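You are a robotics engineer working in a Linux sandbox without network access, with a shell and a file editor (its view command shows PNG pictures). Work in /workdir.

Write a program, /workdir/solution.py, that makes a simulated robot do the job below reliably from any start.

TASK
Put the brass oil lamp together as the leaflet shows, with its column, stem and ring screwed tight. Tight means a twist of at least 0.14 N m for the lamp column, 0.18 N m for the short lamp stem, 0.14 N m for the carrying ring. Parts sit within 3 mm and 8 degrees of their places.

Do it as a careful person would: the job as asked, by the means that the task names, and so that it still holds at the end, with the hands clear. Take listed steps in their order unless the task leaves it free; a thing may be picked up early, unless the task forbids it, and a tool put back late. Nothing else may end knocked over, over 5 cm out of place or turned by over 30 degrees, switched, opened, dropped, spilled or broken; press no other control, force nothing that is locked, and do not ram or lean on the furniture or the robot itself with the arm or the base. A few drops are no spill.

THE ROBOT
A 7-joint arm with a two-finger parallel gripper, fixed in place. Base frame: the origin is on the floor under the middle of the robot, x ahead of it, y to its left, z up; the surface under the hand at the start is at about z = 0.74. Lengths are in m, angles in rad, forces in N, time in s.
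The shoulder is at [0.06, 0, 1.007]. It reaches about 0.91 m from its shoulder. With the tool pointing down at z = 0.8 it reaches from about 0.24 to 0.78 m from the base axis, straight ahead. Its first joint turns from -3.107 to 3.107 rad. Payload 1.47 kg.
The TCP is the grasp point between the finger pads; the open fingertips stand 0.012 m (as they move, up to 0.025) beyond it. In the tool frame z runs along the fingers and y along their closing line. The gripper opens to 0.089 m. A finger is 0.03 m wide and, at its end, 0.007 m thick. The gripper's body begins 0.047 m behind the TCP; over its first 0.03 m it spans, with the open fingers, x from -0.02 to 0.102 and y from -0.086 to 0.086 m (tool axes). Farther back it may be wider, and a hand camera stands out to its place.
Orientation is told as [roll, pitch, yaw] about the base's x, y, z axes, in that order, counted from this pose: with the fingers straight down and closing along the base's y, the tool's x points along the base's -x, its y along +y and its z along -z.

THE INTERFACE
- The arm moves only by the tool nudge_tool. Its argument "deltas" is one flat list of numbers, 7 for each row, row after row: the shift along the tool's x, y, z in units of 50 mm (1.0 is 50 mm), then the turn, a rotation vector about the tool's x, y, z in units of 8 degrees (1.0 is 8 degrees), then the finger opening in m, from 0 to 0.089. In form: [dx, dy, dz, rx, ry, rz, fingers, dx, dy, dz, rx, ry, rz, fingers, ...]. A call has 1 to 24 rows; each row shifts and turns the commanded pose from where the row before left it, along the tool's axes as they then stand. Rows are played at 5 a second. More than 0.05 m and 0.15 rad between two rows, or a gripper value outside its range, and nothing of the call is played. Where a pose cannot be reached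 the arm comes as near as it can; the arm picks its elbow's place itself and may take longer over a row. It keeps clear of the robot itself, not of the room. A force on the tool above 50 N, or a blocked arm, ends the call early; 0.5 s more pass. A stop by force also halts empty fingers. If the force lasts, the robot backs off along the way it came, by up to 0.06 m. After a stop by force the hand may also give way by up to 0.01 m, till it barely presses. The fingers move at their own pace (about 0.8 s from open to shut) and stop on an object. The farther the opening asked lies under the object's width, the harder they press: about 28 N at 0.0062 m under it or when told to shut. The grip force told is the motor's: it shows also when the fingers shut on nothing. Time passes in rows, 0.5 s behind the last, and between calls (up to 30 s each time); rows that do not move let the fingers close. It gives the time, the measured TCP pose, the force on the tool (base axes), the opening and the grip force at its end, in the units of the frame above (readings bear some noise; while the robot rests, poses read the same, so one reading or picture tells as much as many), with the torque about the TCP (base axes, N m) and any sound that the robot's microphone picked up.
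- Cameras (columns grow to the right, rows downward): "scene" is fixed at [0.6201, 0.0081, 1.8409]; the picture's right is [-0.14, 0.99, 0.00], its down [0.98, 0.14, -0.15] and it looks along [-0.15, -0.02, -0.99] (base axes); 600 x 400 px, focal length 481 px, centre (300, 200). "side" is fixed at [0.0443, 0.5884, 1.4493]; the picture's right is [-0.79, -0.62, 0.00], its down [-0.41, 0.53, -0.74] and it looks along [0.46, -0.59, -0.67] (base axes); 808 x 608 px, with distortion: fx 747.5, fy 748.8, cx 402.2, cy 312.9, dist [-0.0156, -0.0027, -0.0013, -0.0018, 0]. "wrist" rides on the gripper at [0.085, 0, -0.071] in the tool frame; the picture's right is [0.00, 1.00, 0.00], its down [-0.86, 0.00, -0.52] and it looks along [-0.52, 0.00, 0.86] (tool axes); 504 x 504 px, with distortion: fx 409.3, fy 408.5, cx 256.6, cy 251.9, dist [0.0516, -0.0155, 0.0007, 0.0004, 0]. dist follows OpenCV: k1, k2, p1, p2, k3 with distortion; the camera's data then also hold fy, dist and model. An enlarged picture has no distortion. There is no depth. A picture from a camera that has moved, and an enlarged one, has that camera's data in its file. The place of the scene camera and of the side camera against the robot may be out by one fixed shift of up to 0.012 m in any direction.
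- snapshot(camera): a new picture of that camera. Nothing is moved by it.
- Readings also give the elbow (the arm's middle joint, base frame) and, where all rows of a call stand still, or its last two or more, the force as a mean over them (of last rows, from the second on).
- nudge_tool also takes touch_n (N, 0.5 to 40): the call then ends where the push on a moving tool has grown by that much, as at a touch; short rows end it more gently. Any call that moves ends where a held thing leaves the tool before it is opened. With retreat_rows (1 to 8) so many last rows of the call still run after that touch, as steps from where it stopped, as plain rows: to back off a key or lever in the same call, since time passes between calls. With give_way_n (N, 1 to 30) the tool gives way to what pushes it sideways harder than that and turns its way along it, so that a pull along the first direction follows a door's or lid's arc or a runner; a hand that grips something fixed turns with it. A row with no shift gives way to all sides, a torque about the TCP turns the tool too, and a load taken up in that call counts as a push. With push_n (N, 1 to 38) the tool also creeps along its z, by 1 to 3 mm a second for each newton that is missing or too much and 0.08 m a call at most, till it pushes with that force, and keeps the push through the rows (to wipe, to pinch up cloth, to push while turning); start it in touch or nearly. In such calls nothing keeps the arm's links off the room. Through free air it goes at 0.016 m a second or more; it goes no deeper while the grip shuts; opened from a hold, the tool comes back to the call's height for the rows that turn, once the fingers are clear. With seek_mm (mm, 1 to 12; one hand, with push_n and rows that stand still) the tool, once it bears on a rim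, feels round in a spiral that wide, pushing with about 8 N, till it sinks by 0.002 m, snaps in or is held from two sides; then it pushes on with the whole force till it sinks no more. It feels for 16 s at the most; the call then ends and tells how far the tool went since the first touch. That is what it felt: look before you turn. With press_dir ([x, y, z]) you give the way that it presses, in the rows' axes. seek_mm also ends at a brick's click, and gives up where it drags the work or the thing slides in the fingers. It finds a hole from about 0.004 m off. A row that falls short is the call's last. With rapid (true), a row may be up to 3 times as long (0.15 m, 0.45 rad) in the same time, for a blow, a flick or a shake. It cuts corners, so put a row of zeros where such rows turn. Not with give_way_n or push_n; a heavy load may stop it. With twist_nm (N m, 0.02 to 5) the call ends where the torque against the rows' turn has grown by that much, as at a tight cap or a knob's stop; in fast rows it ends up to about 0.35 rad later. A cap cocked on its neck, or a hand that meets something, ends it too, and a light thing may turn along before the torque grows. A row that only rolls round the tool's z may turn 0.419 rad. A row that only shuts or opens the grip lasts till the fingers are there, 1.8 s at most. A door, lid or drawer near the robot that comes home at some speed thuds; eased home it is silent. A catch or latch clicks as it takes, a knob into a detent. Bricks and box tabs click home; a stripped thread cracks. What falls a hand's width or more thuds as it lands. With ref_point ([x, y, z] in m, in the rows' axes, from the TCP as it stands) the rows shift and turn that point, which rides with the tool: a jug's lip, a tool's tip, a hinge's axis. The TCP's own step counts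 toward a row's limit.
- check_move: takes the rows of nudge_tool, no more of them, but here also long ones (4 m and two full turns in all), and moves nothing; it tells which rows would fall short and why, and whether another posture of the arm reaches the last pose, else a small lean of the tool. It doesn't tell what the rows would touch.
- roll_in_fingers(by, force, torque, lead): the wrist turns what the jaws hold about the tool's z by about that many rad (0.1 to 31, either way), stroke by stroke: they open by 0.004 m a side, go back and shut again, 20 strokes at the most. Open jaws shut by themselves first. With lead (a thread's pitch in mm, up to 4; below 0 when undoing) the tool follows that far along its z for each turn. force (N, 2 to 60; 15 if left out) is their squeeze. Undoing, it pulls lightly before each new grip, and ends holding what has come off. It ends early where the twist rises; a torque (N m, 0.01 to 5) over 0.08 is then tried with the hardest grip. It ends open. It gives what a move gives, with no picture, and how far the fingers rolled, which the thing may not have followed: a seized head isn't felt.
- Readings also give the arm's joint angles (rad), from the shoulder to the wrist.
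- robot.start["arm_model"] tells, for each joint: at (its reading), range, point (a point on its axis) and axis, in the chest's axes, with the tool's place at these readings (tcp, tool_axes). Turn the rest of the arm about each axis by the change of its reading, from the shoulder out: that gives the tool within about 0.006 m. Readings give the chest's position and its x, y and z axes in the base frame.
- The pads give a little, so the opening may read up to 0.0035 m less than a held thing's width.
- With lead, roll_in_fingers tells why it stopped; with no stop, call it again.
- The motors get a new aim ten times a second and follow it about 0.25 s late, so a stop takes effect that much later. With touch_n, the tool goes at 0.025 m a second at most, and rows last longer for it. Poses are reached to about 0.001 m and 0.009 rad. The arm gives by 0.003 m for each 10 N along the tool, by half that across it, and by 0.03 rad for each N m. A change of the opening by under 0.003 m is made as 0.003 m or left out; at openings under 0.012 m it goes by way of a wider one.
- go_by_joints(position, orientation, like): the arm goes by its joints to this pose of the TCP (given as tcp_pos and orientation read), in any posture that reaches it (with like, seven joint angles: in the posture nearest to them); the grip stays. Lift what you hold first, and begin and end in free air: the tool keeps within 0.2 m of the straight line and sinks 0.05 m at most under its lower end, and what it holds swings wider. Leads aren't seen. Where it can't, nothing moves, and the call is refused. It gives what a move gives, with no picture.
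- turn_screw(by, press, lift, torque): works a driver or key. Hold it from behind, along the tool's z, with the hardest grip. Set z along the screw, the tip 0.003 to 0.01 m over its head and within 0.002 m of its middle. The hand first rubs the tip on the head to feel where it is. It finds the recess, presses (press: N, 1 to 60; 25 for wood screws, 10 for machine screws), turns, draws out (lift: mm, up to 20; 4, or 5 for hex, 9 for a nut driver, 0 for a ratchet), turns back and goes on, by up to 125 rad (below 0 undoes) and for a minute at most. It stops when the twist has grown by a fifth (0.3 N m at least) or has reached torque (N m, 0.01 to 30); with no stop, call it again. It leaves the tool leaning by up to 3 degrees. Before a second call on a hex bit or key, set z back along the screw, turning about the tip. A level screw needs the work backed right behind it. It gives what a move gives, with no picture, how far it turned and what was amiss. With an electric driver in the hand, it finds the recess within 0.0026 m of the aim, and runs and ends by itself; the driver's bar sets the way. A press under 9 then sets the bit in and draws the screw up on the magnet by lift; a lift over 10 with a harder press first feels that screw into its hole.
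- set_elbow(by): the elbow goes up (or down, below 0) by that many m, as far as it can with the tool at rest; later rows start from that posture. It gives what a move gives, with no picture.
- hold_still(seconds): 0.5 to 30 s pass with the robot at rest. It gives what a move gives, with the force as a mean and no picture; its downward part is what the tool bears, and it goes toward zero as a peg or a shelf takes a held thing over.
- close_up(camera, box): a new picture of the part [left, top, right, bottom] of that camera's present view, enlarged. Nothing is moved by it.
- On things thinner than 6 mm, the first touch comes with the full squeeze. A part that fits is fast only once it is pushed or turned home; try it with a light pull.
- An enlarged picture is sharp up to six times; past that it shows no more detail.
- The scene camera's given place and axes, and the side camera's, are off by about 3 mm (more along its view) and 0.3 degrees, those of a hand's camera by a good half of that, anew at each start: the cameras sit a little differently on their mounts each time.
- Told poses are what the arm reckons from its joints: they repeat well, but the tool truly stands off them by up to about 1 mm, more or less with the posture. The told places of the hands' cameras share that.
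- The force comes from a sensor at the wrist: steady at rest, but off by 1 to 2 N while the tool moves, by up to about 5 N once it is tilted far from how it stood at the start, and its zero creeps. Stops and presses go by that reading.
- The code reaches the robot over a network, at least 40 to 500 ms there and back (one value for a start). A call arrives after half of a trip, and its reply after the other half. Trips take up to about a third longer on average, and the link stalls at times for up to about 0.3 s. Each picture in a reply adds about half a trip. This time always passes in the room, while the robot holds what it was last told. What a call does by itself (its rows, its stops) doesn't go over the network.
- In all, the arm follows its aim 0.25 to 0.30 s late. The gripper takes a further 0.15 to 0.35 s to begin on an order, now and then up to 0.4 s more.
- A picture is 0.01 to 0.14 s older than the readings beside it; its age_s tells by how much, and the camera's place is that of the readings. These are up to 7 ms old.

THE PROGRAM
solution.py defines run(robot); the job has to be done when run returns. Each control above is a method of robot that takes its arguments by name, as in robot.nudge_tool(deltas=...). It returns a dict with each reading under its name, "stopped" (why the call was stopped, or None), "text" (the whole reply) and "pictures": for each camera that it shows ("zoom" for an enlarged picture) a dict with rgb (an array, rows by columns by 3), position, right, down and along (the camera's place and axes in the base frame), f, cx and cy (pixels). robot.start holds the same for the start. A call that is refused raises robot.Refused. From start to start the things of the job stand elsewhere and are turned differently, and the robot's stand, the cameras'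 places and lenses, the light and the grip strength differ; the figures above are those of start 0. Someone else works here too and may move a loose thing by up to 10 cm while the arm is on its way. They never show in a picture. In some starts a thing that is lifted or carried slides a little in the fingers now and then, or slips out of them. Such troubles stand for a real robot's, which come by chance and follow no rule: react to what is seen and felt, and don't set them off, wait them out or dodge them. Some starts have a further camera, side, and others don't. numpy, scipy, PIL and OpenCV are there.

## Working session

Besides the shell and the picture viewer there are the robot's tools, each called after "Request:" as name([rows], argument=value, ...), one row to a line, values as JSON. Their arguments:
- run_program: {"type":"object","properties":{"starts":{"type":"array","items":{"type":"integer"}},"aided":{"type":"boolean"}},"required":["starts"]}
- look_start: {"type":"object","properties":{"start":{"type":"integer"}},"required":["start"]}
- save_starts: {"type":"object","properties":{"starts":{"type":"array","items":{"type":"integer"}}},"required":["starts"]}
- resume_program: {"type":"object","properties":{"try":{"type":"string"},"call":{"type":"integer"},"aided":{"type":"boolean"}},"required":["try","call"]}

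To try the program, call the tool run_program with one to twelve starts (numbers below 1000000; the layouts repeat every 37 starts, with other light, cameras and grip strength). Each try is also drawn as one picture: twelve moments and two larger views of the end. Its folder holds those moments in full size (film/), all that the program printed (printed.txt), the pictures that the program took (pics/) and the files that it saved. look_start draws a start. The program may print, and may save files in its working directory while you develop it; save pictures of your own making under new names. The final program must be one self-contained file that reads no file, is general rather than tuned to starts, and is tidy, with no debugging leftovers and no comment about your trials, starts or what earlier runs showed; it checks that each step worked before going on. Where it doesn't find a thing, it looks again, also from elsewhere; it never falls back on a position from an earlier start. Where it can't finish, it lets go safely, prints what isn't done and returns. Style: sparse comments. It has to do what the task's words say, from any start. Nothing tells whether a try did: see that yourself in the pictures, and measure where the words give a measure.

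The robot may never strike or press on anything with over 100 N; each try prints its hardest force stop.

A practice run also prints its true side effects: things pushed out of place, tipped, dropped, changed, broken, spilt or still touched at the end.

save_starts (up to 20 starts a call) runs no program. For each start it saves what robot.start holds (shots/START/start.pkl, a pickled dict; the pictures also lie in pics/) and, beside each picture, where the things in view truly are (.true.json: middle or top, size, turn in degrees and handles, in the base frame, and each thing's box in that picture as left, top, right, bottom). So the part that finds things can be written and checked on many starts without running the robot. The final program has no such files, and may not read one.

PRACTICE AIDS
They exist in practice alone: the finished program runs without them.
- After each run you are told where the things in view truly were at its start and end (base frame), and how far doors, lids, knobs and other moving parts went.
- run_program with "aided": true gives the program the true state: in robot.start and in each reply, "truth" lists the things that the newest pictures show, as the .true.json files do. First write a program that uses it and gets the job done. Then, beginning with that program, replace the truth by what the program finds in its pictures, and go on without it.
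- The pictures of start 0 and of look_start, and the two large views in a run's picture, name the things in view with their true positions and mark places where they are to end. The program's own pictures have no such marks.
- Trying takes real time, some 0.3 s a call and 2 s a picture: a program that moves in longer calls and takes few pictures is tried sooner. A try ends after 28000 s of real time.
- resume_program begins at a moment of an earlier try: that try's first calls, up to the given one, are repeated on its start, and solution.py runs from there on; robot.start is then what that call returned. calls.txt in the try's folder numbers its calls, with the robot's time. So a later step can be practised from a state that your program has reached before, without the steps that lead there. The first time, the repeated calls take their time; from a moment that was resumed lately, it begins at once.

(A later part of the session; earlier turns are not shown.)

```bash
cd /workdir && cat src/a_geom.py src/b_vision.py
```

```text
"""Assembles the brass oil lamp: finds the parts, fits them in the leaflet's order and screws them tight."""
import contextlib
import itertools

import cv2
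import numpy as np
from scipy.spatial import ConvexHull, cKDTree
from scipy.spatial.transform import Rotation

MM = 0.001
DEG = np.pi / 180
TABLE = 0.74
X, Y, Z = np.eye(3)
DOWN = np.diag([-1.0, 1.0, -1.0, 1.0])


class Setback(Exception):
    """A step did not work."""


# ---------------------------------------------------------------- poses

def unit(v):
    v = np.asarray(v, float)
    return v / (np.linalg.norm(v, axis=-1, keepdims=True) + 1e-12)


def pose(R=np.eye(3), p=(0, 0, 0)):
    T = np.eye(4)
    T[:3, :3], T[:3, 3] = R, p
    return T


def shift(p):
    return pose(p=p)


def turn(v):
    return pose(cv2.Rodrigues(np.asarray(v, float))[0])


def rotvec(T):
    return Rotation.from_matrix(T[..., :3, :3]).as_rotvec()


def inverse(T):
    return pose(T[:3, :3].T, -T[:3, :3].T @ T[:3, 3])


def apply(T, points):
    return np.asarray(points) @ T[:3, :3].T + T[:3, 3]


def frame(z, x_hint, p):
    z = unit(z)
    x = unit(x_hint - np.dot(x_hint, z) * z)
    return pose(np.c_[x, np.cross(z, x), z], p)


def about(point, motion):
    return shift(point) @ motion @ shift(-np.asarray(point))


def heading(v):
    return np.arctan2(v[1], v[0])


def level(angle):
    return np.array([np.cos(angle), np.sin(angle), 0.0])


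def slanted(lean, angle):
    """The direction that leans so far from straight down, toward this heading."""
    return np.sin(lean) * level(angle) - np.cos(lean) * Z


def swung(a, b):
    """The least turn that takes direction a to b."""
    axis = np.cross(a, b)
    return turn(unit(axis) * np.arctan2(np.linalg.norm(axis), a @ b))


def wrap(angle, period=2 * np.pi):
    return (angle + period / 2) % period - period / 2


def circle(n):
    return np.arange(n) * 2 * np.pi / n


# ---------------------------------------------------------------- shapes

class Shape:
    """Convex pieces for masks, rays and clearance, and edge samples for fitting. Built in mm."""

    def __init__(self, colour='brass', step=1.0, grain=3.0):
        self.colour, self.step, self.grain = colour, step, grain
        self.pieces, self.samples = [], []

    def edge(self, at, points, tangent, face_a, face_b, sharp):
        R = at[:3, :3].T
        vectors = [np.broadcast_to(v, points.shape) @ R for v in (tangent, face_a, face_b)]
        self.samples.append(np.c_[apply(at, points) * MM, np.hstack(vectors), np.full(len(points), sharp)])

    def stations(self, a, b):
        n = max(1, int(np.linalg.norm(b - a) / self.step))
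        return a + (np.arange(n)[:, None] + 0.5) / n * (b - a)

    def lathe(self, profile, at=np.eye(4), creases=True, solid=True):
        """A body of revolution; the profile (r, z) runs with the solid on its left."""
        def swept(v, angles):
            return np.c_[v[0] * np.cos(angles), v[0] * np.sin(angles), np.full(len(angles), v[1])]

        profile = np.array(profile, float)
        runs = unit(np.diff(profile, axis=0))
        faces = runs[:, ::-1] * [1, -1]
        for i, (a, b) in enumerate(zip(profile, profile[1:])):
            if i:
                angles = circle(int(2 * np.pi * a[0] / self.step) + 4)
                bend = np.arcsin(np.clip(runs[i] @ -faces[i - 1], -1, 1))
                sharp = np.sign(bend) * (1 + (creases and abs(bend) > 0.6))
                self.edge(at, swept(a, angles), swept((1, 0), angles + np.pi / 2),
                          swept(faces[i - 1], angles), swept(faces[i], angles), sharp)
            if b[1] != a[1]:
                angles, half = circle(48), np.pi / 48
                for p in self.stations(a, b):
                    self.edge(at, swept(p, angles), swept(runs[i], angles),
                              swept(faces[i], angles - half), swept(faces[i], angles + half), 1)
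            if solid and b[1] > a[1]:
                angles = circle(12 if max(a[0], b[0]) < 10 else 24)
                self.pieces.append(apply(at, np.r_[swept(a, angles), swept(b, angles)]) * MM)
        return self

    def rod(self, a, b, radius):
        a, b = np.array(a, float), np.array(b, float)
        at = frame(b - a, unit([1, 2, 3]), a)
        return self.lathe([(radius, 0), (radius, np.linalg.norm(b - a))], at)

    def prism(self, outline, low, high, at=np.eye(4), hole=False):
        """An outline (x, y), counter-clockwise, drawn out along z; a hole only has its top rim."""
        corners = np.c_[outline, np.zeros(len(outline))]
        runs = unit(np.roll(corners, -1, 0) - corners)
        faces = np.cross(runs, Z) * (-1 if hole else 1)
        for i, a in enumerate(corners):
            along = self.stations(a, corners[(i + 1) % len(corners)])
            self.edge(at, along + high * Z, runs[i], faces[i], Z, 2)
            if not hole:
                self.edge(at, along + low * Z, runs[i], faces[i], -Z, 2)
                self.edge(at, self.stations(a + low * Z, a + high * Z), Z, faces[i - 1], faces[i], 2)
        if not hole:
            self.pieces.append(apply(at, np.r_[corners + low * Z, corners + high * Z]) * MM)
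        return self

    def box(self, xs, ys, zs, at=np.eye(4), hole=False):
        return self.prism([(xs[0], ys[0]), (xs[1], ys[0]), (xs[1], ys[1]), (xs[0], ys[1])], *zs, at, hole)

    def done(self):
        hulls = [ConvexHull(piece) for piece in self.pieces]
        planes = [np.unique(hull.equations.round(6), axis=0) for hull in hulls]
        self.planes = np.vstack(planes)
        self.firsts = np.cumsum([0] + [len(p) for p in planes[:-1]])
        self.corners = np.vstack(self.pieces)
        self.centre = (self.corners.min(0) + self.corners.max(0)) / 2
        self.radius = np.linalg.norm(self.corners - self.centre, axis=1).max()
        self.samples = np.vstack(self.samples)
        self.samples = np.random.default_rng(0).permutation(self.samples[self.depth(self.samples[:, :3]) < 0.2 * MM])
        points = [self.corners]
        for a, b, c in np.vstack([hull.points[hull.simplices] for hull in hulls]):
            n = int(max(map(np.linalg.norm, (b - a, c - a, c - b))) / (self.grain * MM)) + 1
            i, j = np.tril_indices(n + 1)
            points.append(a + np.outer(i - j, b - a) / n + np.outer(j, c - a) / n)
        points = np.vstack(points)
        points = points[np.unique(np.round(points / (self.grain * MM)), axis=0, return_index=True)[1]]
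        self.points = points[self.depth(points) < 1.0 * MM]
        return self

    def depth(self, points):
        """How deep points lie inside the shape."""
        gaps = points @ self.planes[:, :3].T + self.planes[:, 3]
        return -np.maximum.reduceat(gaps, self.firsts, axis=1).min(1)

    def hides(self, points, eye):
        gaps = points @ self.planes[:, :3].T + self.planes[:, 3] + 0.15 * MM
        slopes = (eye - points) @ self.planes[:, :3].T + 1e-12
        crossings = -gaps / slopes
        enter = np.maximum.reduceat(np.where(slopes < 0, crossings, 0), self.firsts, axis=1)
        leave = np.minimum.reduceat(np.where(slopes > 0, crossings, 1), self.firsts, axis=1)
        return (np.maximum(enter, 0) < np.minimum(leave, 1)).any(1)

    def outline(self, eye):
        """Edge samples facing the eye: points, normals across the line of sight, and which are silhouette."""
        s = self.samples
        sight = eye - s[:, :3]
        a, b = (sight * s[:, 6:9]).sum(1) > 0, (sight * s[:, 9:12]).sum(1) > 0
        rim = (a != b) & (s[:, 12] > 0)
        keep = rim | (a & b & (abs(s[:, 12]) == 2))
        s, sight, rim = s[keep], unit(sight[keep]), rim[keep]
        across = np.cross(s[:, 3:6], sight)
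        keep = np.linalg.norm(across, axis=1) > 0.35
        across = unit(across) * np.sign((across * (s[:, 6:9] + s[:, 9:12])).sum(1))[:, None]
        return s[keep, :3], across[keep], rim[keep]


UPRIGHT = turn(90 * DEG * X)
CUPS = [shift(78 * MM * level(angle)) for angle in circle(4) + 45 * DEG]
SLOTS = [turn(angle * Z) @ shift(66 * MM * X) @ turn(90 * DEG * Z) for angle in circle(2)]


def font_shape():
    s = Shape().lathe([(0, 0), (14, 0), (27, 5), (37, 14.5), (40, 21), (40, 34.3), (36.9, 34.3), (36.9, 30)])
    s.lathe([(8, 12), (8, 34.3), (4.4, 34.3), (4.4, 30)])
    for cup in CUPS:
        u = unit(cup[:3, 3])
        s.rod(34 * u + 12.5 * Z, 58 * u + 9.5 * Z, 6).rod(58 * u + 9.5 * Z, 78 * u + 14 * Z, 6)
        s.lathe([(5.8, 15.3), (8.5, 21.5), (8.5, 36.3), (5.4, 36.3), (5.4, 30)], shift(78 * u))
    for at in (np.eye(4), turn(np.pi * Z)):
        s.box((38, 60), (-4, 4), (19, 22), at).box((60.1, 71.9), (-9.4, 9.4), (15, 36.2), at)
        s.box((63, 69), (-6.5, 6.5), (15, 36.2), at, hole=True)
    s.done()
    reach = np.linalg.norm(s.points[:, :2], axis=1)
    s.points = s.points[(reach < 8.1 * MM) | (reach > 36 * MM) | (s.points[:, 2] < 15 * MM)]
    return s


def ring_shape():
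    s = Shape().lathe([(4.3, 3), (4.3, 0), (10.9, 0), (10.9, 15), (6.8, 20), (0, 20)])
    at = shift(42 * Z) @ UPRIGHT
    section = [(19.8 + 3.8 * np.cos(a), 3.8 * np.sin(a)) for a in np.arange(18) * np.pi / 8]
    s.lathe(section, at, creases=False, solid=False)
    for angle in circle(24):
        ends = [r * level(angle + side) + z * Z for side in (0, np.pi / 12) for r, z in section[:16:2]]
        s.pieces.append(apply(at, ends) * MM)
    return s.done()


def shade_shape():
    half = [(6.4, 30.5), (19, 39), (27, 54), (28, 86), (14, 87)]
    s = Shape(grain=2.0).box((-5.6, 5.6), (-2.7, 2.7), (0, 36))
    return s.prism(half + [(0, 95)] + [(-x, z) for x, z in half[::-1]], -0.9, 0.9, UPRIGHT).done()


def block_shape(length, width, height, pegs=()):
    s = Shape('wood', 4.0, 5.0).box((-length / 2, length / 2), (-width / 2, width / 2), (0, height))
    for x in pegs:
        s.rod((x, 0, height), (x, 0, 23), 3.5)
    return s.done()


def leaflet_shape():
    """Its origin is the middle of its front edge, and x points behind it."""
    s = Shape('paper', 10.0, 10.0).box((0, 3), (-210, 210), (0, 297), turn(27 * DEG * Y) @ shift(1.5 * Z))
    return s.box((10, 193), (-210, 210), (0, 3)).done()


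SHAPES = {
    'foot': Shape(step=2.0, grain=5.0).lathe(
        [(0, 0), (74, 0), (74, 5.1), (50, 14), (26, 22), (18, 25.4), (18, 32.1), (3.9, 32.1), (3.9, 43), (2.9, 44),
         (0, 44)]).done(),
    'column': Shape().lathe(
        [(4.3, 3), (4.3, 0), (14.8, 0), (14.8, 15), (10.6, 18), (16.3, 26), (17.3, 32), (13.8, 42), (9.8, 50),
         (15.9, 55), (15.9, 60), (3.8, 60), (3.8, 124.6), (2.8, 125.6), (0, 125.6)]).done(),
    'font': font_shape(),
    'lid': Shape().lathe(
        [(0, 0), (36, 0), (41, 1.5), (41, 2.4), (12, 8.3), (12, 19.3), (11, 20.3), (4.4, 20.3), (4.4, 17)]).done(),
    'stem': Shape().lathe(
        [(4.3, 3), (4.3, 0), (12.35, 0), (12.35, 15), (8.8, 18), (13.35, 26), (11.8, 33), (7.8, 42), (10.9, 46),
         (10.9, 50.1), (3.7, 50.1), (3.7, 61), (2.7, 62), (0, 62)]).done(),
    'ring': ring_shape(),
    'wick holder': Shape('small brass', 0.6, 2.0).lathe(
        [(0, 0), (2.9, 0), (3.9, 1), (3.9, 12), (7.5, 12), (7.5, 24), (3.2, 26.3), (3.2, 35), (2.3, 37), (0, 37)]).done(),
    'shade': shade_shape(),
    'shade block': block_shape(140, 50, 22),
    'peg board': block_shape(220, 60, 12, (-75, 0, 75)),
    'wick block': block_shape(170, 44, 19),
    'leaflet': leaflet_shape(),
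}
ROUND = ('foot', 'column', 'lid', 'stem', 'wick holder')


class Thing:
    def __init__(self, kind, T):
        self.kind, self.shape, self.T = kind, SHAPES[kind], T
        self.fitted = self.tight = self.checked = False

    @property
    def centre(self):
        return apply(self.T, self.shape.centre)

    @property
    def points(self):
        return apply(self.T, self.shape.points)

    @property
    def upright(self):
        return self.T[2, 2] > 0.95

    @property
    def flat(self):
        return self.kind == 'shade' and abs(self.T[2, 1]) > 0.99 and self.centre[2] < TABLE + 9 * MM

    @property
    def aloft(self):
        return self.centre[2] > TABLE + 0.08


# ---------------------------------------------------------------- the hand's shape

def fingertip(width):
    """How far the fingertips stand beyond the TCP at this opening."""
    return np.interp(width / MM, [0, 15, 30, 50, 70, 89], [24, 25, 24.5, 22.5, 18.5, 12]) * MM


def hand_boxes(width):
    """The hand as boxes (x, y and z limits) in the tool frame; the first four are the fingers."""
    h, t = width / MM / 2, fingertip(width) / MM
    finger = [(-15, 15, h, h + 7, t - 40, t), (-9, 9, h, h + 13, t - 45, t - 9), (-14, 14, h + 2, h + 18, t - 60, t - 40),
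              (-8, 8, h, h + 32, t - 75, t - 55), (-8, 8, h, h + 52, t - 100, t - 64)]
    boxes = [box for a, b, c, d, e, f in finger for box in ((a, b, c, d, e, f), (a, b, -d, -c, e, f))]
    boxes += [(-27, 27, -52, 52, -90, -46), (-40, 40, -53, 53, -180, -80), (-59, -30, -20, 20, -121, -78),
              (71, 111, -16, 16, -102, -61), (30, 82, -12, 12, -132, -83), (-44, 44, -56, 44, -290, -180)]
    return np.array(boxes, float).reshape(-1, 3, 2) * MM


BOX_CORNERS = np.array(list(itertools.product((0, 1), repeat=3)))


def box_corners(boxes):
    return boxes[:, np.arange(3), BOX_CORNERS]


def box_distance(boxes, points, limit=0.03):
    """The least distance of any point from any box, up to a limit; below zero inside one."""
    points = np.ascontiguousarray(points.T)
    for group in (boxes[:10], boxes[10:]):
        if len(group):
            inside = (points > group[..., 0].min(0)[:, None] - limit) & (points < group[..., 1].max(0)[:, None] + limit)
            near = points[:, inside[0] & inside[1] & inside[2]]
            out = np.array([np.maximum(group[:, k, :1] - near[k], near[k] - group[:, k, 1:]) for k in range(3)])
            most = out.max(0)
            close = most < limit
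            limit = (np.linalg.norm(np.maximum(out[:, close], 0), axis=0) + np.minimum(most[close], 0)).min(initial=limit)
    return limit


# ---------------------------------------------------------------- pictures

class Picture:
    def __init__(self, rgb, C, f, cx, cy, seen=None):
        self.rgb, self.C, self.f, self.middle = rgb, C, f, np.array([cx, cy]) - 0.5
        self.seen = np.ones(rgb.shape[:2], np.uint8) if seen is None else seen
        self.tool = None  #DBG
        self.blurred, self.cluttered = {}, False

    @property
    def eye(self):
        return self.C[:3, 3]

    def project(self, points):
        v = (np.asarray(points) - self.eye) @ self.C[:3, :3]
        return np.clip(self.middle + self.f * v[..., :2] / np.maximum(v[..., 2:], 0.01), -2e4, 2e4)

    def on_plane(self, pixels, height):
        v = (np.asarray(pixels, float) - self.middle) / self.f
        ray = v @ self.C[:3, :2].T + self.C[:3, 2]
        return self.eye + ray * (height - self.eye[2]) / np.minimum(ray[..., 2:], -0.2)

    def shows(self, points):
        u, v = np.round(self.project(points)).astype(int).T
        h, w = self.seen.shape
        return (u > 1) & (u < w - 2) & (v > 1) & (v < h - 2) & (self.seen[v.clip(0, h - 1), u.clip(0, w - 1)] > 0)

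    def mask(self, pieces, T=np.eye(4)):
        mask = np.zeros(self.seen.shape, np.uint8)
        for piece in pieces:
            fill(mask, self.project(apply(T, piece)))
        return mask

    def blank(self, pieces, T=np.eye(4), border=2):
        self.seen[grow(self.mask(pieces, T), border) > 0] = 0

    def smooth(self, sigma):
        sigma = round(2 * sigma) / 2
        if sigma not in self.blurred:
            self.blurred[sigma] = cv2.GaussianBlur(self.rgb.astype(np.float32), (0, 0), max(sigma, 0.7))
        return self.blurred[sigma]


def fill(mask, pixels):
    cv2.fillConvexPoly(mask, cv2.convexHull(np.round(pixels * 8).astype(np.int32)), 1, shift=3)


def disc(radius):
    return cv2.getStructuringElement(cv2.MORPH_ELLIPSE, (2 * radius + 1, 2 * radius + 1))


def grow(mask, radius):
    return cv2.dilate(mask, disc(radius))


def ramp(value, low, high):
    return np.clip((value - low) / (high - low), 0, 1)


def yellowness(rgb):
    r, g, b = np.moveaxis(np.asarray(rgb, np.float32), -1, 0)
    return (r + g - 2 * b) / (r + g + 2 * b + 12)


def likeness(rgb, colour):
    """From 0 to 1: how much each pixel looks like this material."""
    r, g, b = np.moveaxis(np.asarray(rgb, np.float32), -1, 0)
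    yellow, red = yellowness(rgb), (r - g) / (r + g + 12)
    if colour == 'brass':
        return ramp(yellow + 0.3 * np.maximum(0.17 - red, 0) * (yellow > 0.2), 0.38, 0.54)
    if colour == 'small brass':
        return np.maximum(ramp(yellow, 0.2, 0.36), likeness(rgb, 'paper') * ramp(b, 110, 150))
    if colour == 'wood':
        return ramp(yellow, 0.08, 0.18) * ramp(-yellow, -0.54, -0.42) * ramp(red, 0.0, 0.06)
    if colour == 'table':
        return ramp(-red, 0.03, 0.09) * ramp(-yellow, -0.3, -0.2)
    return ramp(np.minimum(r, b), 70, 105) * ramp(-abs(yellow), -0.2, -0.12) * ramp(red, -0.09, -0.05)


# ---------------------------------------------------------------- fitting edges

def edge_clues(pic, thing, others, reach):
    """Sample points of a thing's edges, their normals, and the picture's steps across them within reach."""
    points, across, rim = thing.shape.outline(apply(inverse(thing.T), pic.eye))
    points, across = apply(thing.T, points), across @ thing.T[:3, :3].T
    keep = np.flatnonzero(pic.shows(points))[:600]
    sight = unit(thing.centre - pic.eye)
    for other in dict.fromkeys([thing, *others]):
        aside = np.linalg.norm(np.cross(other.centre - pic.eye, sight))
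        if len(keep) and aside < thing.shape.radius + other.shape.radius:
            back = inverse(other.T)
            probe = points[keep] + 0.2 * MM * across[keep] * rim[keep, None]
            keep = keep[~other.shape.hides(apply(back, probe), apply(back, pic.eye))]
    if len(keep) < 8:
        return None
    points, across, rim = points[keep], across[keep], rim[keep]
    pixel = np.median((points - pic.eye) @ pic.C[:3, 2]) / pic.f
    step = max(reach / 16, 0.6 * pixel)
    n = int(reach / step) + 6
    offsets = np.arange(-n, n + 1) * step
    uv = pic.project(points[:, None] + offsets[:, None] * across[:, None]).astype(np.float32)
    strip = cv2.remap(pic.smooth(0.7 * step / pixel), uv, None, cv2.INTER_LINEAR, borderMode=cv2.BORDER_REPLICATE)
    seen = cv2.remap(pic.seen, uv, None, cv2.INTER_NEAREST)
    slope = np.linalg.norm(strip[:, 2:] - strip[:, :-2], axis=2)
    before, slope, after = slope[:, 2:-4], slope[:, 3:-3], slope[:, 4:-2]
    peak = (slope > before) & (slope >= after) & (seen[:, 4:-4] > 0)
    places = offsets[4:-4] + step * 0.5 * (after - before) / np.maximum(2 * slope - before - after, 1e-3) * peak
    like = likeness(strip, thing.shape.colour)
    drop = like[:, :-8] - like[:, 8:]
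    contrast = slope / (np.linalg.norm(strip[:, 4:-4], axis=2) + 40)
    strength = contrast ** 2 / (contrast ** 2 + 0.07 ** 2)
    strength *= peak * np.where(rim[:, None], np.clip(0.3 + 0.7 * drop, 0.3 if pic.cluttered else 0.03, 1), 0.3)
    return points, across, rim, places, strength, pixel


def twist_rows(points, across, centre, axes):
    return np.c_[across @ axes, np.cross(points - centre, across) @ axes]


def moved(T, twist, centre, axes):
    return shift(axes @ twist[:3]) @ about(centre, turn(axes @ twist[3:6])) @ T


def fit(pics, things, slack, others=(), reach=5 * MM, axes=np.eye(3), lens=None):
    """Moves things, as one body, onto their edges in the pictures; gives how well these bear them out.

    slack is how far they may be off along and about the axes. With lens, the same for the hand camera's
    mount, the pictures' cameras are corrected too.
    """
    prior = 1 / np.square(np.r_[slack, [] if lens is None else lens])
    total = np.zeros(len(prior))
    for span in [max(reach / 1.7 ** i, 0.9 * MM) for i in range(int(np.log(reach / MM) / np.log(1.7)) + 3)]:
        centre, views = things[0].centre, []
        for pic, thing in itertools.product(pics, things):
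            clues = edge_clues(pic, thing, [*things, *others], span)
            if clues:
                rows = twist_rows(*clues[:2], centre, axes)
                if lens is not None:
                    rows = np.c_[rows, -twist_rows(*clues[:2], pic.eye, pic.C[:3, :3])]
                views.append((rows, *clues[3:]))
        change = np.zeros(len(prior))
        for narrow in (0.5, 0.5, 0.4, 0.4, 0.3, 0.3, 0.25, 0.25):
            H, g = np.diag(prior), -prior * total
            for rows, places, strength, pixel in views:
                sigma = max(narrow * span, 0.8 * pixel)
                pull = strength * np.exp(-0.5 * ((places - (rows @ change)[:, None]) / sigma) ** 2)
                mass = pull.sum(1) + 1e-9
                weight = mass / (mass + 0.15) * min(0.3, 60 / len(rows)) / sigma ** 2
                H = H + (rows.T * weight) @ rows
                g = g + rows.T @ (weight * (pull * places).sum(1) / mass)
            change = np.linalg.solve(H, g)
        total += change
        for thing in things:
            thing.T = moved(thing.T, change, centre, axes)
        if lens is not None:
            for pic in pics:
                pic.C = pic.C @ shift(change[6:9]) @ turn(change[9:])
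    return support(pics, things, others)


def support(pics, things, others=()):
    """The share of the things' silhouette that lies on a step in the pictures; nan if too little is in view."""
    hits = []
    for pic, thing in itertools.product(pics, things):
        clues = edge_clues(pic, thing, [*things, *others], 1.5 * MM)
        if clues:
            _, _, rim, places, strength, pixel = clues
            near = abs(places) < max(0.5 * MM * thing.shape.step ** 0.7, 1.2 * pixel)
            hits.extend(ramp((strength * near).max(1), 0.03, 0.2)[rim | pic.cluttered])
    return np.mean(hits) if len(hits) > 20 else np.nan
```

```bash
cd /workdir && cat src/c_find.py src/d_arm.py
```

```text
# ---------------------------------------------------------------- finding things

CELL = 1.25 * MM
PLANE = TABLE + 0.012
INVENTORY = {'leaflet': 1, 'shade block': 1, 'peg board': 1, 'wick block': 1, 'foot': 1, 'font': 1, 'lid': 1,
             'column': 1, 'stem': 1, 'ring': 1, 'shade': 2, 'wick holder': 4}
LYING = {'column': 93, 'stem': 88, 'ring': 99, 'wick holder': 90, 'shade': 91.5}
PERIOD = {'font': np.pi, 'shade block': np.pi, 'peg board': np.pi, 'wick block': np.pi, 'leaflet': 2 * np.pi}


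def on_table(kind, T):
    """The pose T, raised or lowered till the thing rests on the table."""
    return shift((TABLE - apply(T, SHAPES[kind].corners)[:, 2].min()) * Z) @ T


def rest_poses(kind):
    """The ways a thing can rest, round the origin, each with the angle after which it looks the same."""
    poses = [] if kind in ('ring', 'shade') else [(np.eye(4), PERIOD.get(kind, 0))]
    if kind in LYING:
        poses.append((turn(LYING[kind] * DEG * X) @ shift(-SHAPES[kind].centre), 2 * np.pi))
    if kind == 'shade':
        poses.append((turn(68.4 * DEG * Y) @ shift(-SHAPES[kind].centre), 2 * np.pi))
    return [(on_table(kind, T), period) for T, period in poses]


def shades_in(block):
    return [Thing('shade', block.T @ shift((x * MM, 0, 6 * MM))) for x in (-45, 45)]


def plan_view(pics):
    """Pictures taken from one place, redrawn as one that looks straight down on the table."""
    eye = pics[0].eye
    rims = np.vstack([pic.on_plane(BOX_CORNERS[:4, 1:] * pic.seen.shape[::-1], PLANE) for pic in pics])[:, :2]
    low, high = np.maximum(rims.min(0), (-0.1, -0.95)), np.minimum(rims.max(0), (1.15, 0.95))
    rows, columns = np.maximum((high - low) / CELL, 8).astype(int)
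    view = Picture(np.zeros((rows, columns, 3), np.uint8), pose(np.c_[Y, X, -Z], eye), (eye[2] - PLANE) / CELL,
                   *((eye[:2] - low) / CELL)[::-1], seen=np.zeros((rows, columns), np.uint8))
    grid = view.on_plane(np.dstack(np.meshgrid(np.arange(columns), np.arange(rows))), PLANE).astype(np.float32)
    for pic in pics:
        uv = pic.project(grid).astype(np.float32)
        seen = cv2.remap(pic.seen, uv, None, cv2.INTER_NEAREST) > 0
        rgb = cv2.remap(pic.smooth(0.4 * pic.f / view.f), uv, None, cv2.INTER_LINEAR, borderMode=cv2.BORDER_REPLICATE)
        view.rgb[seen], view.seen[seen] = rgb[seen], 1
    return view


def table_mask(view):
    green = ((likeness(view.rgb, 'table') > 0.5) & (view.seen > 0)).astype(np.uint8)
    n, labels, stats, _ = cv2.connectedComponentsWithStats(cv2.morphologyEx(green, cv2.MORPH_OPEN, disc(6)))
    mask = np.zeros_like(green)
    if n > 1:
        large = np.flatnonzero(stats[1:, 4] > 0.05 * stats[1:, 4].max()) + 1
        fill(mask, np.argwhere(np.isin(labels, large)[::3, ::3])[:, ::-1] * 3.0)
    return mask


def table_margins(view, things, places):
    """How far these places lie inside the part of the table that is seen to be bare, or to bear these things."""
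    top = (likeness(view.rgb, 'table') > 0.5) & (view.seen > 0)
    for thing in things:
        top |= (grow(view.mask(thing.shape.pieces, thing.T), 8) > 0) & (thing.kind != 'leaflet')
    top = cv2.morphologyEx(np.pad(top, 12).astype(np.uint8), cv2.MORPH_CLOSE, disc(5))
    inside = cv2.distanceTransform(top, cv2.DIST_L2, 3) * CELL
    return cv2.remap(inside, (view.project(places[None]) + 12).astype(np.float32), None, cv2.INTER_NEAREST)[0]


def match(view, evidence, kind, T, reach):
    """Slides a thing's silhouette over the evidence by up to reach (cells); gives gain, quality and pose."""
    shape = SHAPES[kind]
    outlines = [view.project(apply(T, piece)) for piece in shape.pieces]
    corner = np.floor(np.vstack(outlines).min(0)).astype(int) - 5
    body = np.zeros((np.vstack(outlines).max(0).astype(int) + 7 - corner)[::-1], np.uint8)
    for outline in outlines:
        fill(body, outline - corner)
    kernel = (body - 0.4 * (grow(body, 4) - grow(body, 1))).astype(np.float32)
    offset = np.float32([[1, 0, reach[0] - corner[0]], [0, 1, reach[1] - corner[1]]])
    window = cv2.warpAffine(evidence, offset, (body.shape[1] + 2 * int(reach[0]), body.shape[0] + 2 * int(reach[1])))
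    _, gain, _, at = cv2.minMaxLoc(cv2.matchTemplate(window, kernel, cv2.TM_CCORR))
    du, dv = (np.array(at) - reach) * CELL
    T = shift((dv, du, 0)) @ T
    if kind == 'wick holder':
        wick, brass = (cv2.getRectSubPix(view.rgb, (n, n), view.project(apply(T, z * MM * Z)).tolist())
                       for n, z in ((4, 33), (10, 19)))
        white, yellow = likeness(wick, 'paper').mean(), ramp(yellowness(brass), 0.2, 0.36).mean()
        gain *= (0.3 + 0.7 * ramp(white, 0, 0.5)) * ramp(yellow, 0.1, 0.4)
    return gain, gain / abs(kernel).sum(), T


def best_match(view, evidence, kind, box):
    left, top, width, height = box
    middle = view.on_plane((left + width / 2, top + height / 2), PLANE) * [1, 1, 0]
    reach = np.array([width, height]) // 2 + 2
    results = []
    for rest, period in rest_poses(kind):
        angles = np.arange(0, period, 10 * DEG) if period else [0]
        if kind == 'leaflet':
            angles = heading(middle) + np.arange(-70, 71, 7) * DEG
        gain, quality, T = max((match(view, evidence, kind, shift(middle) @ turn(a * Z) @ rest, reach) for a in angles),
                               key=lambda result: result[0])
        for step in (4, 2, 1):
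            centre = apply(T, SHAPES[kind].centre)
            turns = [about(centre, turn(a * DEG * Z)) @ T for a in ((-step, 0, step) if period else (0,))]
            gain, quality, T = max((match(view, evidence, kind, T, np.array([12, 12])) for T in turns),
                                   key=lambda result: result[0])
        results.append((quality if kind == 'wick holder' else gain * quality * (gain > 0), quality, T))
    return max(results, key=lambda result: result[0])


def find(view, wanted, known):
    """Finds the wanted kinds of things in a plan view, leaving out what the known things account for."""
    found, table = [], grow(table_mask(view), 8)
    for colour in ('paper', 'wood', 'brass', 'small brass'):
        kinds = [kind for kind in wanted if SHAPES[kind].colour == colour]
        if not kinds:
            continue
        like = likeness(view.rgb, colour)
        neutral = likeness(view.rgb, 'paper' if 'brass' in colour else 'brass')
        evidence = (like - (1 - like) * (1 - neutral)) * view.seen * table
        for thing in known + found:
            covered = grow(view.mask(thing.shape.pieces, thing.T), 3) > 0
            if thing.shape.colour != 'wood' or colour == 'wood':
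                evidence[covered] = 0
            elif colour == 'small brass':
                evidence[covered] = likeness(view.rgb[covered], 'brass') * 2 - 1
        solid = cv2.morphologyEx((evidence > 0.3).astype(np.uint8), cv2.MORPH_OPEN, disc(1))
        n, labels, stats, _ = cv2.connectedComponentsWithStats(grow(solid, 4))
        areas = np.bincount(labels[solid > 0], minlength=n) * CELL ** 2
        options = {}
        while kinds:
            for blob, kind in itertools.product(range(1, n), set(kinds)):
                if (blob, kind) not in options and areas[blob] > 0.2 * SHAPES[kind].radius ** 2:
                    options[blob, kind] = best_match(view, evidence, kind, stats[blob, :4])
            good = [key for key, result in options.items()
                    if key[1] in kinds and result[1] > (0.1 if colour == 'paper' else 0.42)]
            if not good:
                break
            blob, kind = max(good, key=lambda key: options[key][0])
            found.append(Thing(kind, options[blob, kind][2]))
            kinds.remove(kind)
            taken = grow(view.mask(found[-1].shape.pieces, found[-1].T), 2) > 0
            evidence[taken] = np.minimum(evidence[taken], 0)
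            areas -= np.bincount(labels[taken & (solid > 0)], minlength=n) * CELL ** 2
            options = {key: result for key, result in options.items() if key[0] not in set(labels[taken]) | {blob}}
    return found


# ---------------------------------------------------------------- kinematics and clearance

# Balls round the arm: the joint they are measured from, the two joint axes they lie along, and how far (mm).
BALL = 0.05
LINK_BALLS = [(3, [3, 2], [(-50, 0), (0, 0), (40, 0), (30, -50), (0, -100)]),
              (3, [3, 4], [(-50, 50), (-40, 100), (-20, 150)]),
              (4, [3, 4], [(-35, -290), (0, -250), (0, -210), (0, -170)]),
              (4, [5, 4], [(0, -130), (0, -85), (0, -45), (-35, -90), (-45, -50), (-45, -5), (-10, 0), (22, 0)]),
              (6, [5, 6], [(5, -55), (8, -90)])]


class Chain:
    """The arm's kinematics, for many postures at once."""

    def __init__(self, start):
        model, chest = start['arm_model'], np.array(start['chest position'])
        self.rest, self.pivots, self.axes = np.array(model['at']), chest + model['point'], unit(model['axis'])
        self.low, self.high = (np.array(model['range']) + [0.12, -0.12]).T
        self.tool = pose(Rotation.from_matrix(np.transpose(model['tool_axes'])).as_matrix(), chest + model['tcp'])
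        self.cross = np.array([np.cross(np.eye(3), axis) for axis in self.axes])
        self.shoulder = self.pivots[0]

    def forward(self, Q):
        Q = np.atleast_2d(Q) - self.rest
        R, t = np.eye(3), np.zeros((len(Q), 3))
        axes, pivots = np.empty((2, len(Q), 7, 3))
        for i, K in enumerate(self.cross):
            axes[:, i], pivots[:, i] = R @ self.axes[i], R @ self.pivots[i] + t
            R = R @ (np.eye(3) + np.sin(Q[:, i, None, None]) * K + (1 - np.cos(Q[:, i, None, None])) * (K @ K))
            t = pivots[:, i] - R @ self.pivots[i]
        T = np.tile(np.eye(4), (len(Q), 1, 1))
        T[:, :3, :3], T[:, :3, 3] = R @ self.tool[:3, :3], R @ self.tool[:3, 3] + t
        return T, axes, pivots

    def solve(self, goals, Q, steps=30):
        """Postures near Q for these poses, and which of them get there."""
        goals, Q = np.asarray(goals), np.array(Q, float)
        error, live = np.ones(len(Q)), np.arange(len(Q))
        for _ in range(steps):
            T, axes, pivots = self.forward(Q[live])
            miss = np.c_[goals[live, :3, 3] - T[:, :3, 3],
                         0.3 * rotvec(goals[live, :3, :3] @ T[:, :3, :3].transpose(0, 2, 1))]
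            error[live] = np.linalg.norm(miss, axis=1)
            free = np.where((Q[live] <= self.low) | (Q[live] >= self.high), 0.2, 1.0)
            J = np.concatenate([np.cross(axes, T[:, None, :3, 3] - pivots), 0.3 * axes], 2) * free[..., None]
            d = (J @ np.linalg.solve(J.transpose(0, 2, 1) @ J + 4e-4 * np.eye(6), miss[..., None]))[..., 0] * free
            Q[live] = np.clip(Q[live] + d / np.maximum(1, abs(d).max(1, keepdims=True) / 0.45), self.low, self.high)
            live = live[error[live] > 0.3 * MM]
            if not len(live):
                break
        return Q, error < 1.0 * MM

    def strain(self, Q):
        stretched, folded = np.maximum(1.0 - Q[:, 3], 0), np.maximum(Q[:, 3] - 2.55, 0)
        limits = np.maximum(0.3 - np.minimum(Q - self.low, self.high - Q), 0).sum(1)
        bent_back = 1 - ramp(Q[:, 5], 0, 0.45)
        return 0.7 * abs(Q[:, 2]) + 0.25 * abs(Q[:, 4]) + 4 * stretched + 3 * folded + 4 * limits + bent_back

    def near_enough(self, goals):
        out = goals[:, :3, 3] - 0.247 * goals[:, :3, 2] - self.shoulder
        along = (out * goals[:, :3, 2]).sum(1)
        return np.hypot(along, np.sqrt(np.maximum((out * out).sum(1) - along ** 2, 0)) - 0.076) < 0.645

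    def postures(self, goals):
        """The easiest posture for each pose and its cost, which is infinite out of reach."""
        goals = np.asarray(goals)
        best, cost = np.zeros((len(goals), 7)), np.full(len(goals), np.inf)
        near = np.flatnonzero(self.near_enough(goals))
        if len(near):
            seeds = np.array([(0, 0.3, 0, 1.8, q5, q6, 0) for q5, q6 in ((0, 1.2), (1.3, 1.2), (-1.3, 1.2), (0, -0.6))])
            wanted, Q = np.repeat(goals[near], len(seeds), 0), np.tile(seeds, (len(near), 1))
            Q[:, 0] = heading((wanted[:, :3, 3] - 0.2 * wanted[:, :3, 2] - self.shoulder).T)
            gap = self.forward(Q)[0][:, :3, :3].transpose(0, 2, 1) @ wanted[:, :3, :3]
            Q[:, 6] = np.arctan2(gap[:, 1, 0] - gap[:, 0, 1], gap[:, 0, 0] + gap[:, 1, 1])
            Q, reached = self.solve(wanted, Q)
            costs = np.where(reached & (Q[:, 3] > 0.55), self.strain(Q), np.inf).reshape(len(near), -1)
            best[near] = Q.reshape(len(near), -1, 7)[np.arange(len(near)), costs.argmin(1)]
            cost[near] = costs.min(1)
        return best, cost

    def links(self, Q):
        """Centres of the balls that cover the arm from the elbow to the wrist."""
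        _, axes, pivots = self.forward(Q)
        balls = [pivots[:, at, None] + np.multiply(offsets, MM) @ axes[:, ways] for at, ways, offsets in LINK_BALLS]
        return np.concatenate(balls, 1)


def post(x, y, radius, top):
    return np.array([(x + radius * np.cos(a), y + radius * np.sin(a), z)
                     for a in circle(16) for z in np.arange(TABLE, top, 0.025)])


STAND = np.r_[post(0.06, 0, 0.08, 1.09), post(-0.10, 0.17, 0.028, 1.5)]


class Obstacles:
    """The table, the robot's own stand, these things, and the wall behind the leaflet."""

    def __init__(self, things):
        self.points = np.vstack([STAND] + [thing.points for thing in things])
        self.columns, self.tree = self.points.T.copy(), cKDTree(self.points)
        self.walls = [(t.T[:3, 0], max(0.88, t.T[:3, 0] @ t.T[:3, 3] + 0.17)) for t in things if t.kind == 'leaflet']

    def room_gap(self, points):
        return min([points[:, 2].min() - TABLE] + [far - (points @ back).max() for back, far in self.walls])

    def hand_gap(self, T, boxes, limit=0.01):
        corners = apply(T, box_corners(boxes).reshape(-1, 3))
        inside = (self.columns > corners.min(0)[:, None] - limit) & (self.columns < corners.max(0)[:, None] + limit)
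        near = apply(inverse(T), self.points[inside[0] & inside[1] & inside[2]])
        corners[:32, 2] += 2.2 * MM  # the fingers may come that much nearer to the table
        return min(self.room_gap(corners), box_distance(boxes, near, limit))

    def gap(self, points, limit=0.02):
        return min(limit, self.room_gap(points), self.tree.query(points, distance_upper_bound=limit)[0].min())

    def arm_gap(self, links):
        return self.gap(links.reshape(-1, 3), 0.15) - BALL


# ---------------------------------------------------------------- moving

OPEN = 0.089
ROOMY = 0.03
HAND_CAMERA = np.array([0.085, 0, -0.071])
SWIVELS = np.outer([-1.4, -0.7, 0.7, 1.4], [-0.6, 0, 1, 0, -0.5, 0, 0])


def tool_pose(reply):
    return pose(Rotation.from_euler('xyz', reply['orientation']).as_matrix(), reply['tcp_pos']) @ DOWN


def camera_pose(shot):
    return frame(shot['along'], np.asarray(shot['right']), shot['position'])


class Arm:
    def __init__(self, robot, things):
        self.robot, self.things, self.cameras = robot, things, robot.start['pictures']
        self.reply, self.T = robot.start, tool_pose(robot.start)
        self.chain = Chain(robot.start)
        self.opening = min(self.width, OPEN)
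        self.held, self.hold, self.held_width = None, None, 0.0
        told = camera_pose(self.cameras['wrist'])
        self.mount = pose((inverse(self.T) @ told)[:3, :3], HAND_CAMERA)
        self.offsets = [told[:3, 3] - apply(self.T, HAND_CAMERA)]
        self.lens = np.eye(4)
        self.shunned = []

    @property
    def q(self):
        return np.array(self.reply['joint angles'])

    @property
    def width(self):
        return self.reply['grip_width']

    def note(self, reply):
        self.reply, self.T = reply, tool_pose(reply)
        if reply['stopped']: trace('stopped:', reply['stopped'][:90], reply['ft_force'], reply['wrist_torque'])  #DBG
        if 'sound' in reply['text'] or 'heard' in reply['text']: trace('SOUND', reply['text'][-400:])  #DBG
        if self.held:
            self.held.T = self.T @ self.hold
            if self.width < self.held_width - 6 * MM or 'left the' in (reply['stopped'] or ''):
                trace('DROP', reply['text'])  #DBG
                kind = self.held.kind
                self.things.remove(self.held)
                self.held = None
                raise Setback(f'the {kind} slipped out of the fingers')
        return reply['stopped']

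    def obstacles(self, *left_out):
        return Obstacles([t for t in self.things if t is not self.held and t not in left_out])

    def play(self, rows, **options):
        """Plays rows (shift in m, turn in rad); gives why they were stopped, if they were."""
        rows = [[*np.divide(row[:3], 0.05), *np.divide(row[3:], 8 * DEG), self.opening] for row in rows]
        for part in np.array_split(np.array(rows), (len(rows) + 23) // 24):
            stopped = self.note(self.robot.nudge_tool(deltas=part.ravel().tolist(), **options))
            if stopped:
                return stopped
        return None

    def move(self, goal, step=0.02, rest=1, **options):
        start = self.T
        way, spin = goal[:3, 3] - start[:3, 3], rotvec(inverse(start) @ goal)
        n = int(max(np.linalg.norm(way) / step, np.linalg.norm(spin) / 0.1)) + 1
        rows = [np.r_[way @ (start @ turn(spin * i / n))[:3, :3], spin] / n for i in range(n)]
        return self.play(rows + [np.zeros(6)] * rest, **options)

    def slide(self, way, **options):
        return self.move(shift(way) @ self.T, **options)

    def fingers(self, opening):
        self.opening = float(np.clip(opening, 0, OPEN))
        self.play([np.zeros(6)] * 2)

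    def spread(self, opening):
        """Sets the empty fingers to this opening, unless they would come near something here."""
        if opening < self.width or self.obstacles().hand_gap(self.T, hand_boxes(opening)) > 8 * MM:
            self.fingers(opening)

    def gaps(self, Q, obstacles):
        """Yields the tool's place and the least clearance in each posture."""
        boxes = hand_boxes(self.width)
        load = apply(self.hold, self.held.shape.points[::3]) if self.held else None
        for T, links in zip(self.chain.forward(Q)[0], self.chain.links(Q)):
            gap = min(obstacles.hand_gap(T, boxes, ROOMY), obstacles.arm_gap(links))
            yield T[:3, 3], gap if load is None else min(gap, obstacles.gap(apply(T, load), ROOMY))

    def stages(self, a, b):
        coarse = self.chain.forward(np.linspace(a, b, 12))[0] @ np.array([[0, 0, 0.06, 1], [0.11, 0, -0.08, 1]]).T
        return np.linspace(a, b, int(np.linalg.norm(np.diff(coarse, axis=0), axis=1).sum(0).max() / 0.015) + 2)

    def route(self, goal):
        """Postures that lead to the goal: straight, over the top, or by a random search from both ends."""
        obstacles, start, lift = self.obstacles(), self.q, -np.eye(7)[1]
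        ends = list(self.gaps([start, goal], obstacles))

        def free(*stops, room=ROOMY):
            return all(gap >= min(room, *(least - 2 * MM + 5 * room * np.linalg.norm(place - end) for end, least in ends))
                       for a, b in zip(stops, stops[1:]) for place, gap in self.gaps(self.stages(a, b), obstacles))

        routes = [[]]
        for height in (0.12, 0.25, 0.45, 0.7):
            routes += [[(start + goal) / 2 + height * lift], [start + height * lift, goal + height * lift]]
        for vias in routes:
            if free(start, *vias, goal):
                return [*vias, goal]
        trees, rng = ([[start]], [[goal]]), np.random.default_rng(len(self.shunned))
        for i in range(1500):
            grown, other, room = trees[i % 2], trees[1 - i % 2], ROOMY * (1 - i / 2500)
            path = grown[int(len(grown) * rng.random() ** 2)]
            step = rng.normal(0, 1, 7) * [1, 1, 0.3, 1.5, 1, 1.5, 1.5] + lift
            q = np.clip(path[-1] + step * rng.choice([0.07, 0.15, 0.3]), self.chain.low, self.chain.high)
            if len(path) < 4 and q[3] > 0.6 and free(path[-1], q, room=room):
                grown.append(path + [q])
                for branch in sorted(other, key=lambda branch: abs(branch[-1] - q).sum() + 0.5 * len(branch))[:2]:
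                    if free(q, branch[-1], room=room):
                        stops = grown[-1] + branch[::-1]
                        return stops[::-1 if i % 2 else 1][1:]
        raise Setback('there is no free way for the arm')

    def swing(self, q, T=None, splits=2):
        """Goes by the joints, in stretches so short that the tool keeps near a straight line."""
        path = self.chain.forward(np.linspace(self.q, q, 15))[0][:, :3, 3]
        bow = np.linalg.norm(path - np.linspace(path[0], path[-1], 15), axis=1).max()
        if bow < 0.15 and path[:, 2].min() > min(path[0, 2], path[-1, 2]) - 0.035:
            goal = self.chain.forward(q)[0][0] if T is None else T
            angles = Rotation.from_matrix((goal @ DOWN)[:3, :3]).as_euler('xyz')
            try:
                reply = self.robot.go_by_joints(position=goal[:3, 3].tolist(), orientation=angles.tolist(),
                                                like=q.tolist())
                if self.note(reply):
                    raise Setback(f'the arm was stopped on its way: {reply["stopped"]}')
                if abs(self.q - q).max() > 0.3: trace('NOTE posture', self.q, q)  #DBG
                return
            except self.robot.Refused as refusal:
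                trace('NOTE refused', self.q, q, splits)  #DBG
                if not splits:
                    raise Setback(f'the arm refused a move: {refusal}')
                splits -= 1
        self.swing((self.q + q) / 2, None, splits)
        self.swing(q, T, splits)

    def travel(self, q, T=None):
        self.shunned.append(q)
        for via in self.route(q)[:-1]:
            self.swing(via)
        self.swing(q, T)
        self.shunned.pop()

    def reachable(self, goals, costs, obstacles, margin=0.02, batch=120):
        """Yields cost, index and posture of the poses that the arm reaches with its links clear, the cheapest first."""
        goals, costs = np.asarray(goals), np.asarray(costs, float)
        order = [i for i in np.argsort(costs, kind='stable') if np.isfinite(costs[i])]
        order = np.array(order, int)[self.chain.near_enough(goals[order])]
        waiting = []

        def queue(chosen, Q, strain, swivelled):
            total = costs[chosen] + strain + 0.08 * abs(Q - self.q).sum(1)
            total += sum(1.5 * (abs(Q - q)[:, :6].max(1) < 0.4) for q in self.shunned)
            waiting.extend((*entry, swivelled) for entry in zip(total, chosen, Q) if np.isfinite(entry[0]))
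            waiting.sort(key=lambda entry: entry[0])

        for first in range(0, len(order), batch):
            chosen = order[first:first + batch]
            queue(chosen, *self.chain.postures(goals[chosen]), False)
            bound = costs[order[first + batch]] + 0.6 if first + batch < len(order) else np.inf
            while waiting and waiting[0][0] <= bound:
                cost, i, q, swivelled = waiting.pop(0)
                gap = obstacles.arm_gap(self.chain.links(q))
                if gap >= margin:
                    yield cost, i, q
                elif gap > -0.03 and not swivelled:
                    Q, reached = self.chain.solve([goals[i]] * len(SWIVELS), q + SWIVELS)
                    queue([i] * len(Q), Q, np.where(reached, self.chain.strain(Q) + 0.8, np.inf), True)

    def follows(self, q, goals, obstacles):
        """Whether the arm gets to all these poses from about this posture, with its links clear."""
        Q, reached = self.chain.solve(goals, [q] * len(goals), 15)
        return (reached.all() and Q[:, 3].min() > 0.5 and abs(Q - q).max() < 0.9
                and obstacles.arm_gap(self.chain.links(Q)) > 0.012)

    def go_near(self, q, T):
        """Travels to a pose, in a posture like this one."""
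        Q, reached = self.chain.solve([T], [q])
        if not reached[0]:
            raise Setback('a pose is out of reach')
        self.travel(Q[0], T)

    def go_to_one(self, goals, costs, margin=0.025, test=None):
        """Travels to the best of these poses that is free."""
        obstacles, tries = self.obstacles(), 0
        for _, i, q in self.reachable(goals, costs, obstacles, margin):
            if next(self.gaps([q], obstacles))[1] >= margin and (test is None or test(goals[i], q)):
                try:
                    self.travel(q, goals[i])
                    return i
                except Setback:
                    tries += 1
                    if tries > 4:
                        raise
        raise Setback('no free pose in reach')

    def shoot(self, camera, box):
        shot = self.robot.close_up(camera=camera, box=[int(v) for v in box])['pictures']['zoom']
        return Picture(shot['rgb'], camera_pose(shot), shot['f'], shot['cx'], shot['cy'])

    def picture(self, point=None, radius=None):
        """A picture from the hand, enlarged to this radius round the point."""
        camera = self.cameras['wrist']
        size = min(camera['rgb'].shape[:2])
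        corner, side = np.zeros(2), size
        if point is not None:
            v = apply(inverse(self.T @ self.mount), point)
            side = int(np.clip(2 * camera['f'] * radius / max(v[2], 0.05), size / 5, size))
            middle = [camera['cx'], camera['cy']] + camera['f'] * v[:2] / max(v[2], 0.05)
            corner = np.clip(middle - side / 2, 0, size - side).astype(int)
        pic = self.shoot('wrist', [*corner, *(corner + side)])
        self.offsets.append(pic.eye - apply(self.T, HAND_CAMERA))
        told = shift(-np.median(self.offsets, axis=0)) @ pic.C
        pic.C, self.T = told @ self.lens, told @ inverse(self.mount)
        pic.tool = self.T  #DBG
        if self.held:
            self.held.T, pic.cluttered = self.T @ self.hold, True
        boxes = hand_boxes(self.width + 1.5 * MM * bool(self.held))
        pic.blank(box_corners(boxes[:8]), self.T, int(0.008 * pic.f) + 1)
        return pic

    def scene_pictures(self):
        """The scene camera's view in four enlarged parts, with the arm left blank."""
        h, w = self.cameras['scene']['rgb'].shape[:2]
        pics = [self.shoot('scene', np.r_[corner, corner + 1] * [w, h, w, h] / 2) for corner in BOX_CORNERS[:4, 1:]]
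        for pic in pics:
            blank_arm(pic, self.chain, self.q, self.T)
        return pics

    def look(self, point, distance, sights=(-Z,), test=None):
        """Brings the hand's camera to look at a point, as nearly along one of these directions as it can."""
        goals, costs = [], []
        directions = [-Z] + [slanted(a, b) for a in np.array([15, 30, 45, 60]) * DEG for b in circle(12)]
        for direction, roll, nearer in itertools.product(directions, circle(12), (1.0, 0.8)):
            eye = frame(direction, level(roll), point - direction * distance * nearer)
            goals.append(eye @ inverse(self.mount))
            costs.append(2.5 * np.arccos(np.clip(np.max(sights @ direction), -1, 1)) + 3 * (1 - nearer))
        try:
            self.go_to_one(goals, costs, test=test)
        except Setback:
            self.go_to_one(goals, costs, margin=0.015)


def blank_arm(pic, chain, q, T):
    pivots = chain.forward(q)[2][0]
    joints = [pivots[0] - 0.27 * Z, pivots[0], pivots[2], pivots[3], pivots[4], apply(T, -0.25 * Z)]
    ball = unit([v for v in itertools.product((-1, 0, 1), repeat=3) if any(v)])
    pic.blank([np.r_[a + r * ball, b + r * ball] for a, b, r in zip(joints, joints[1:], (0.08, 0.1, 0.1, 0.11, 0.08))])
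    pic.blank(box_corners(hand_boxes(OPEN) + [-0.012, 0.012]), T)
```

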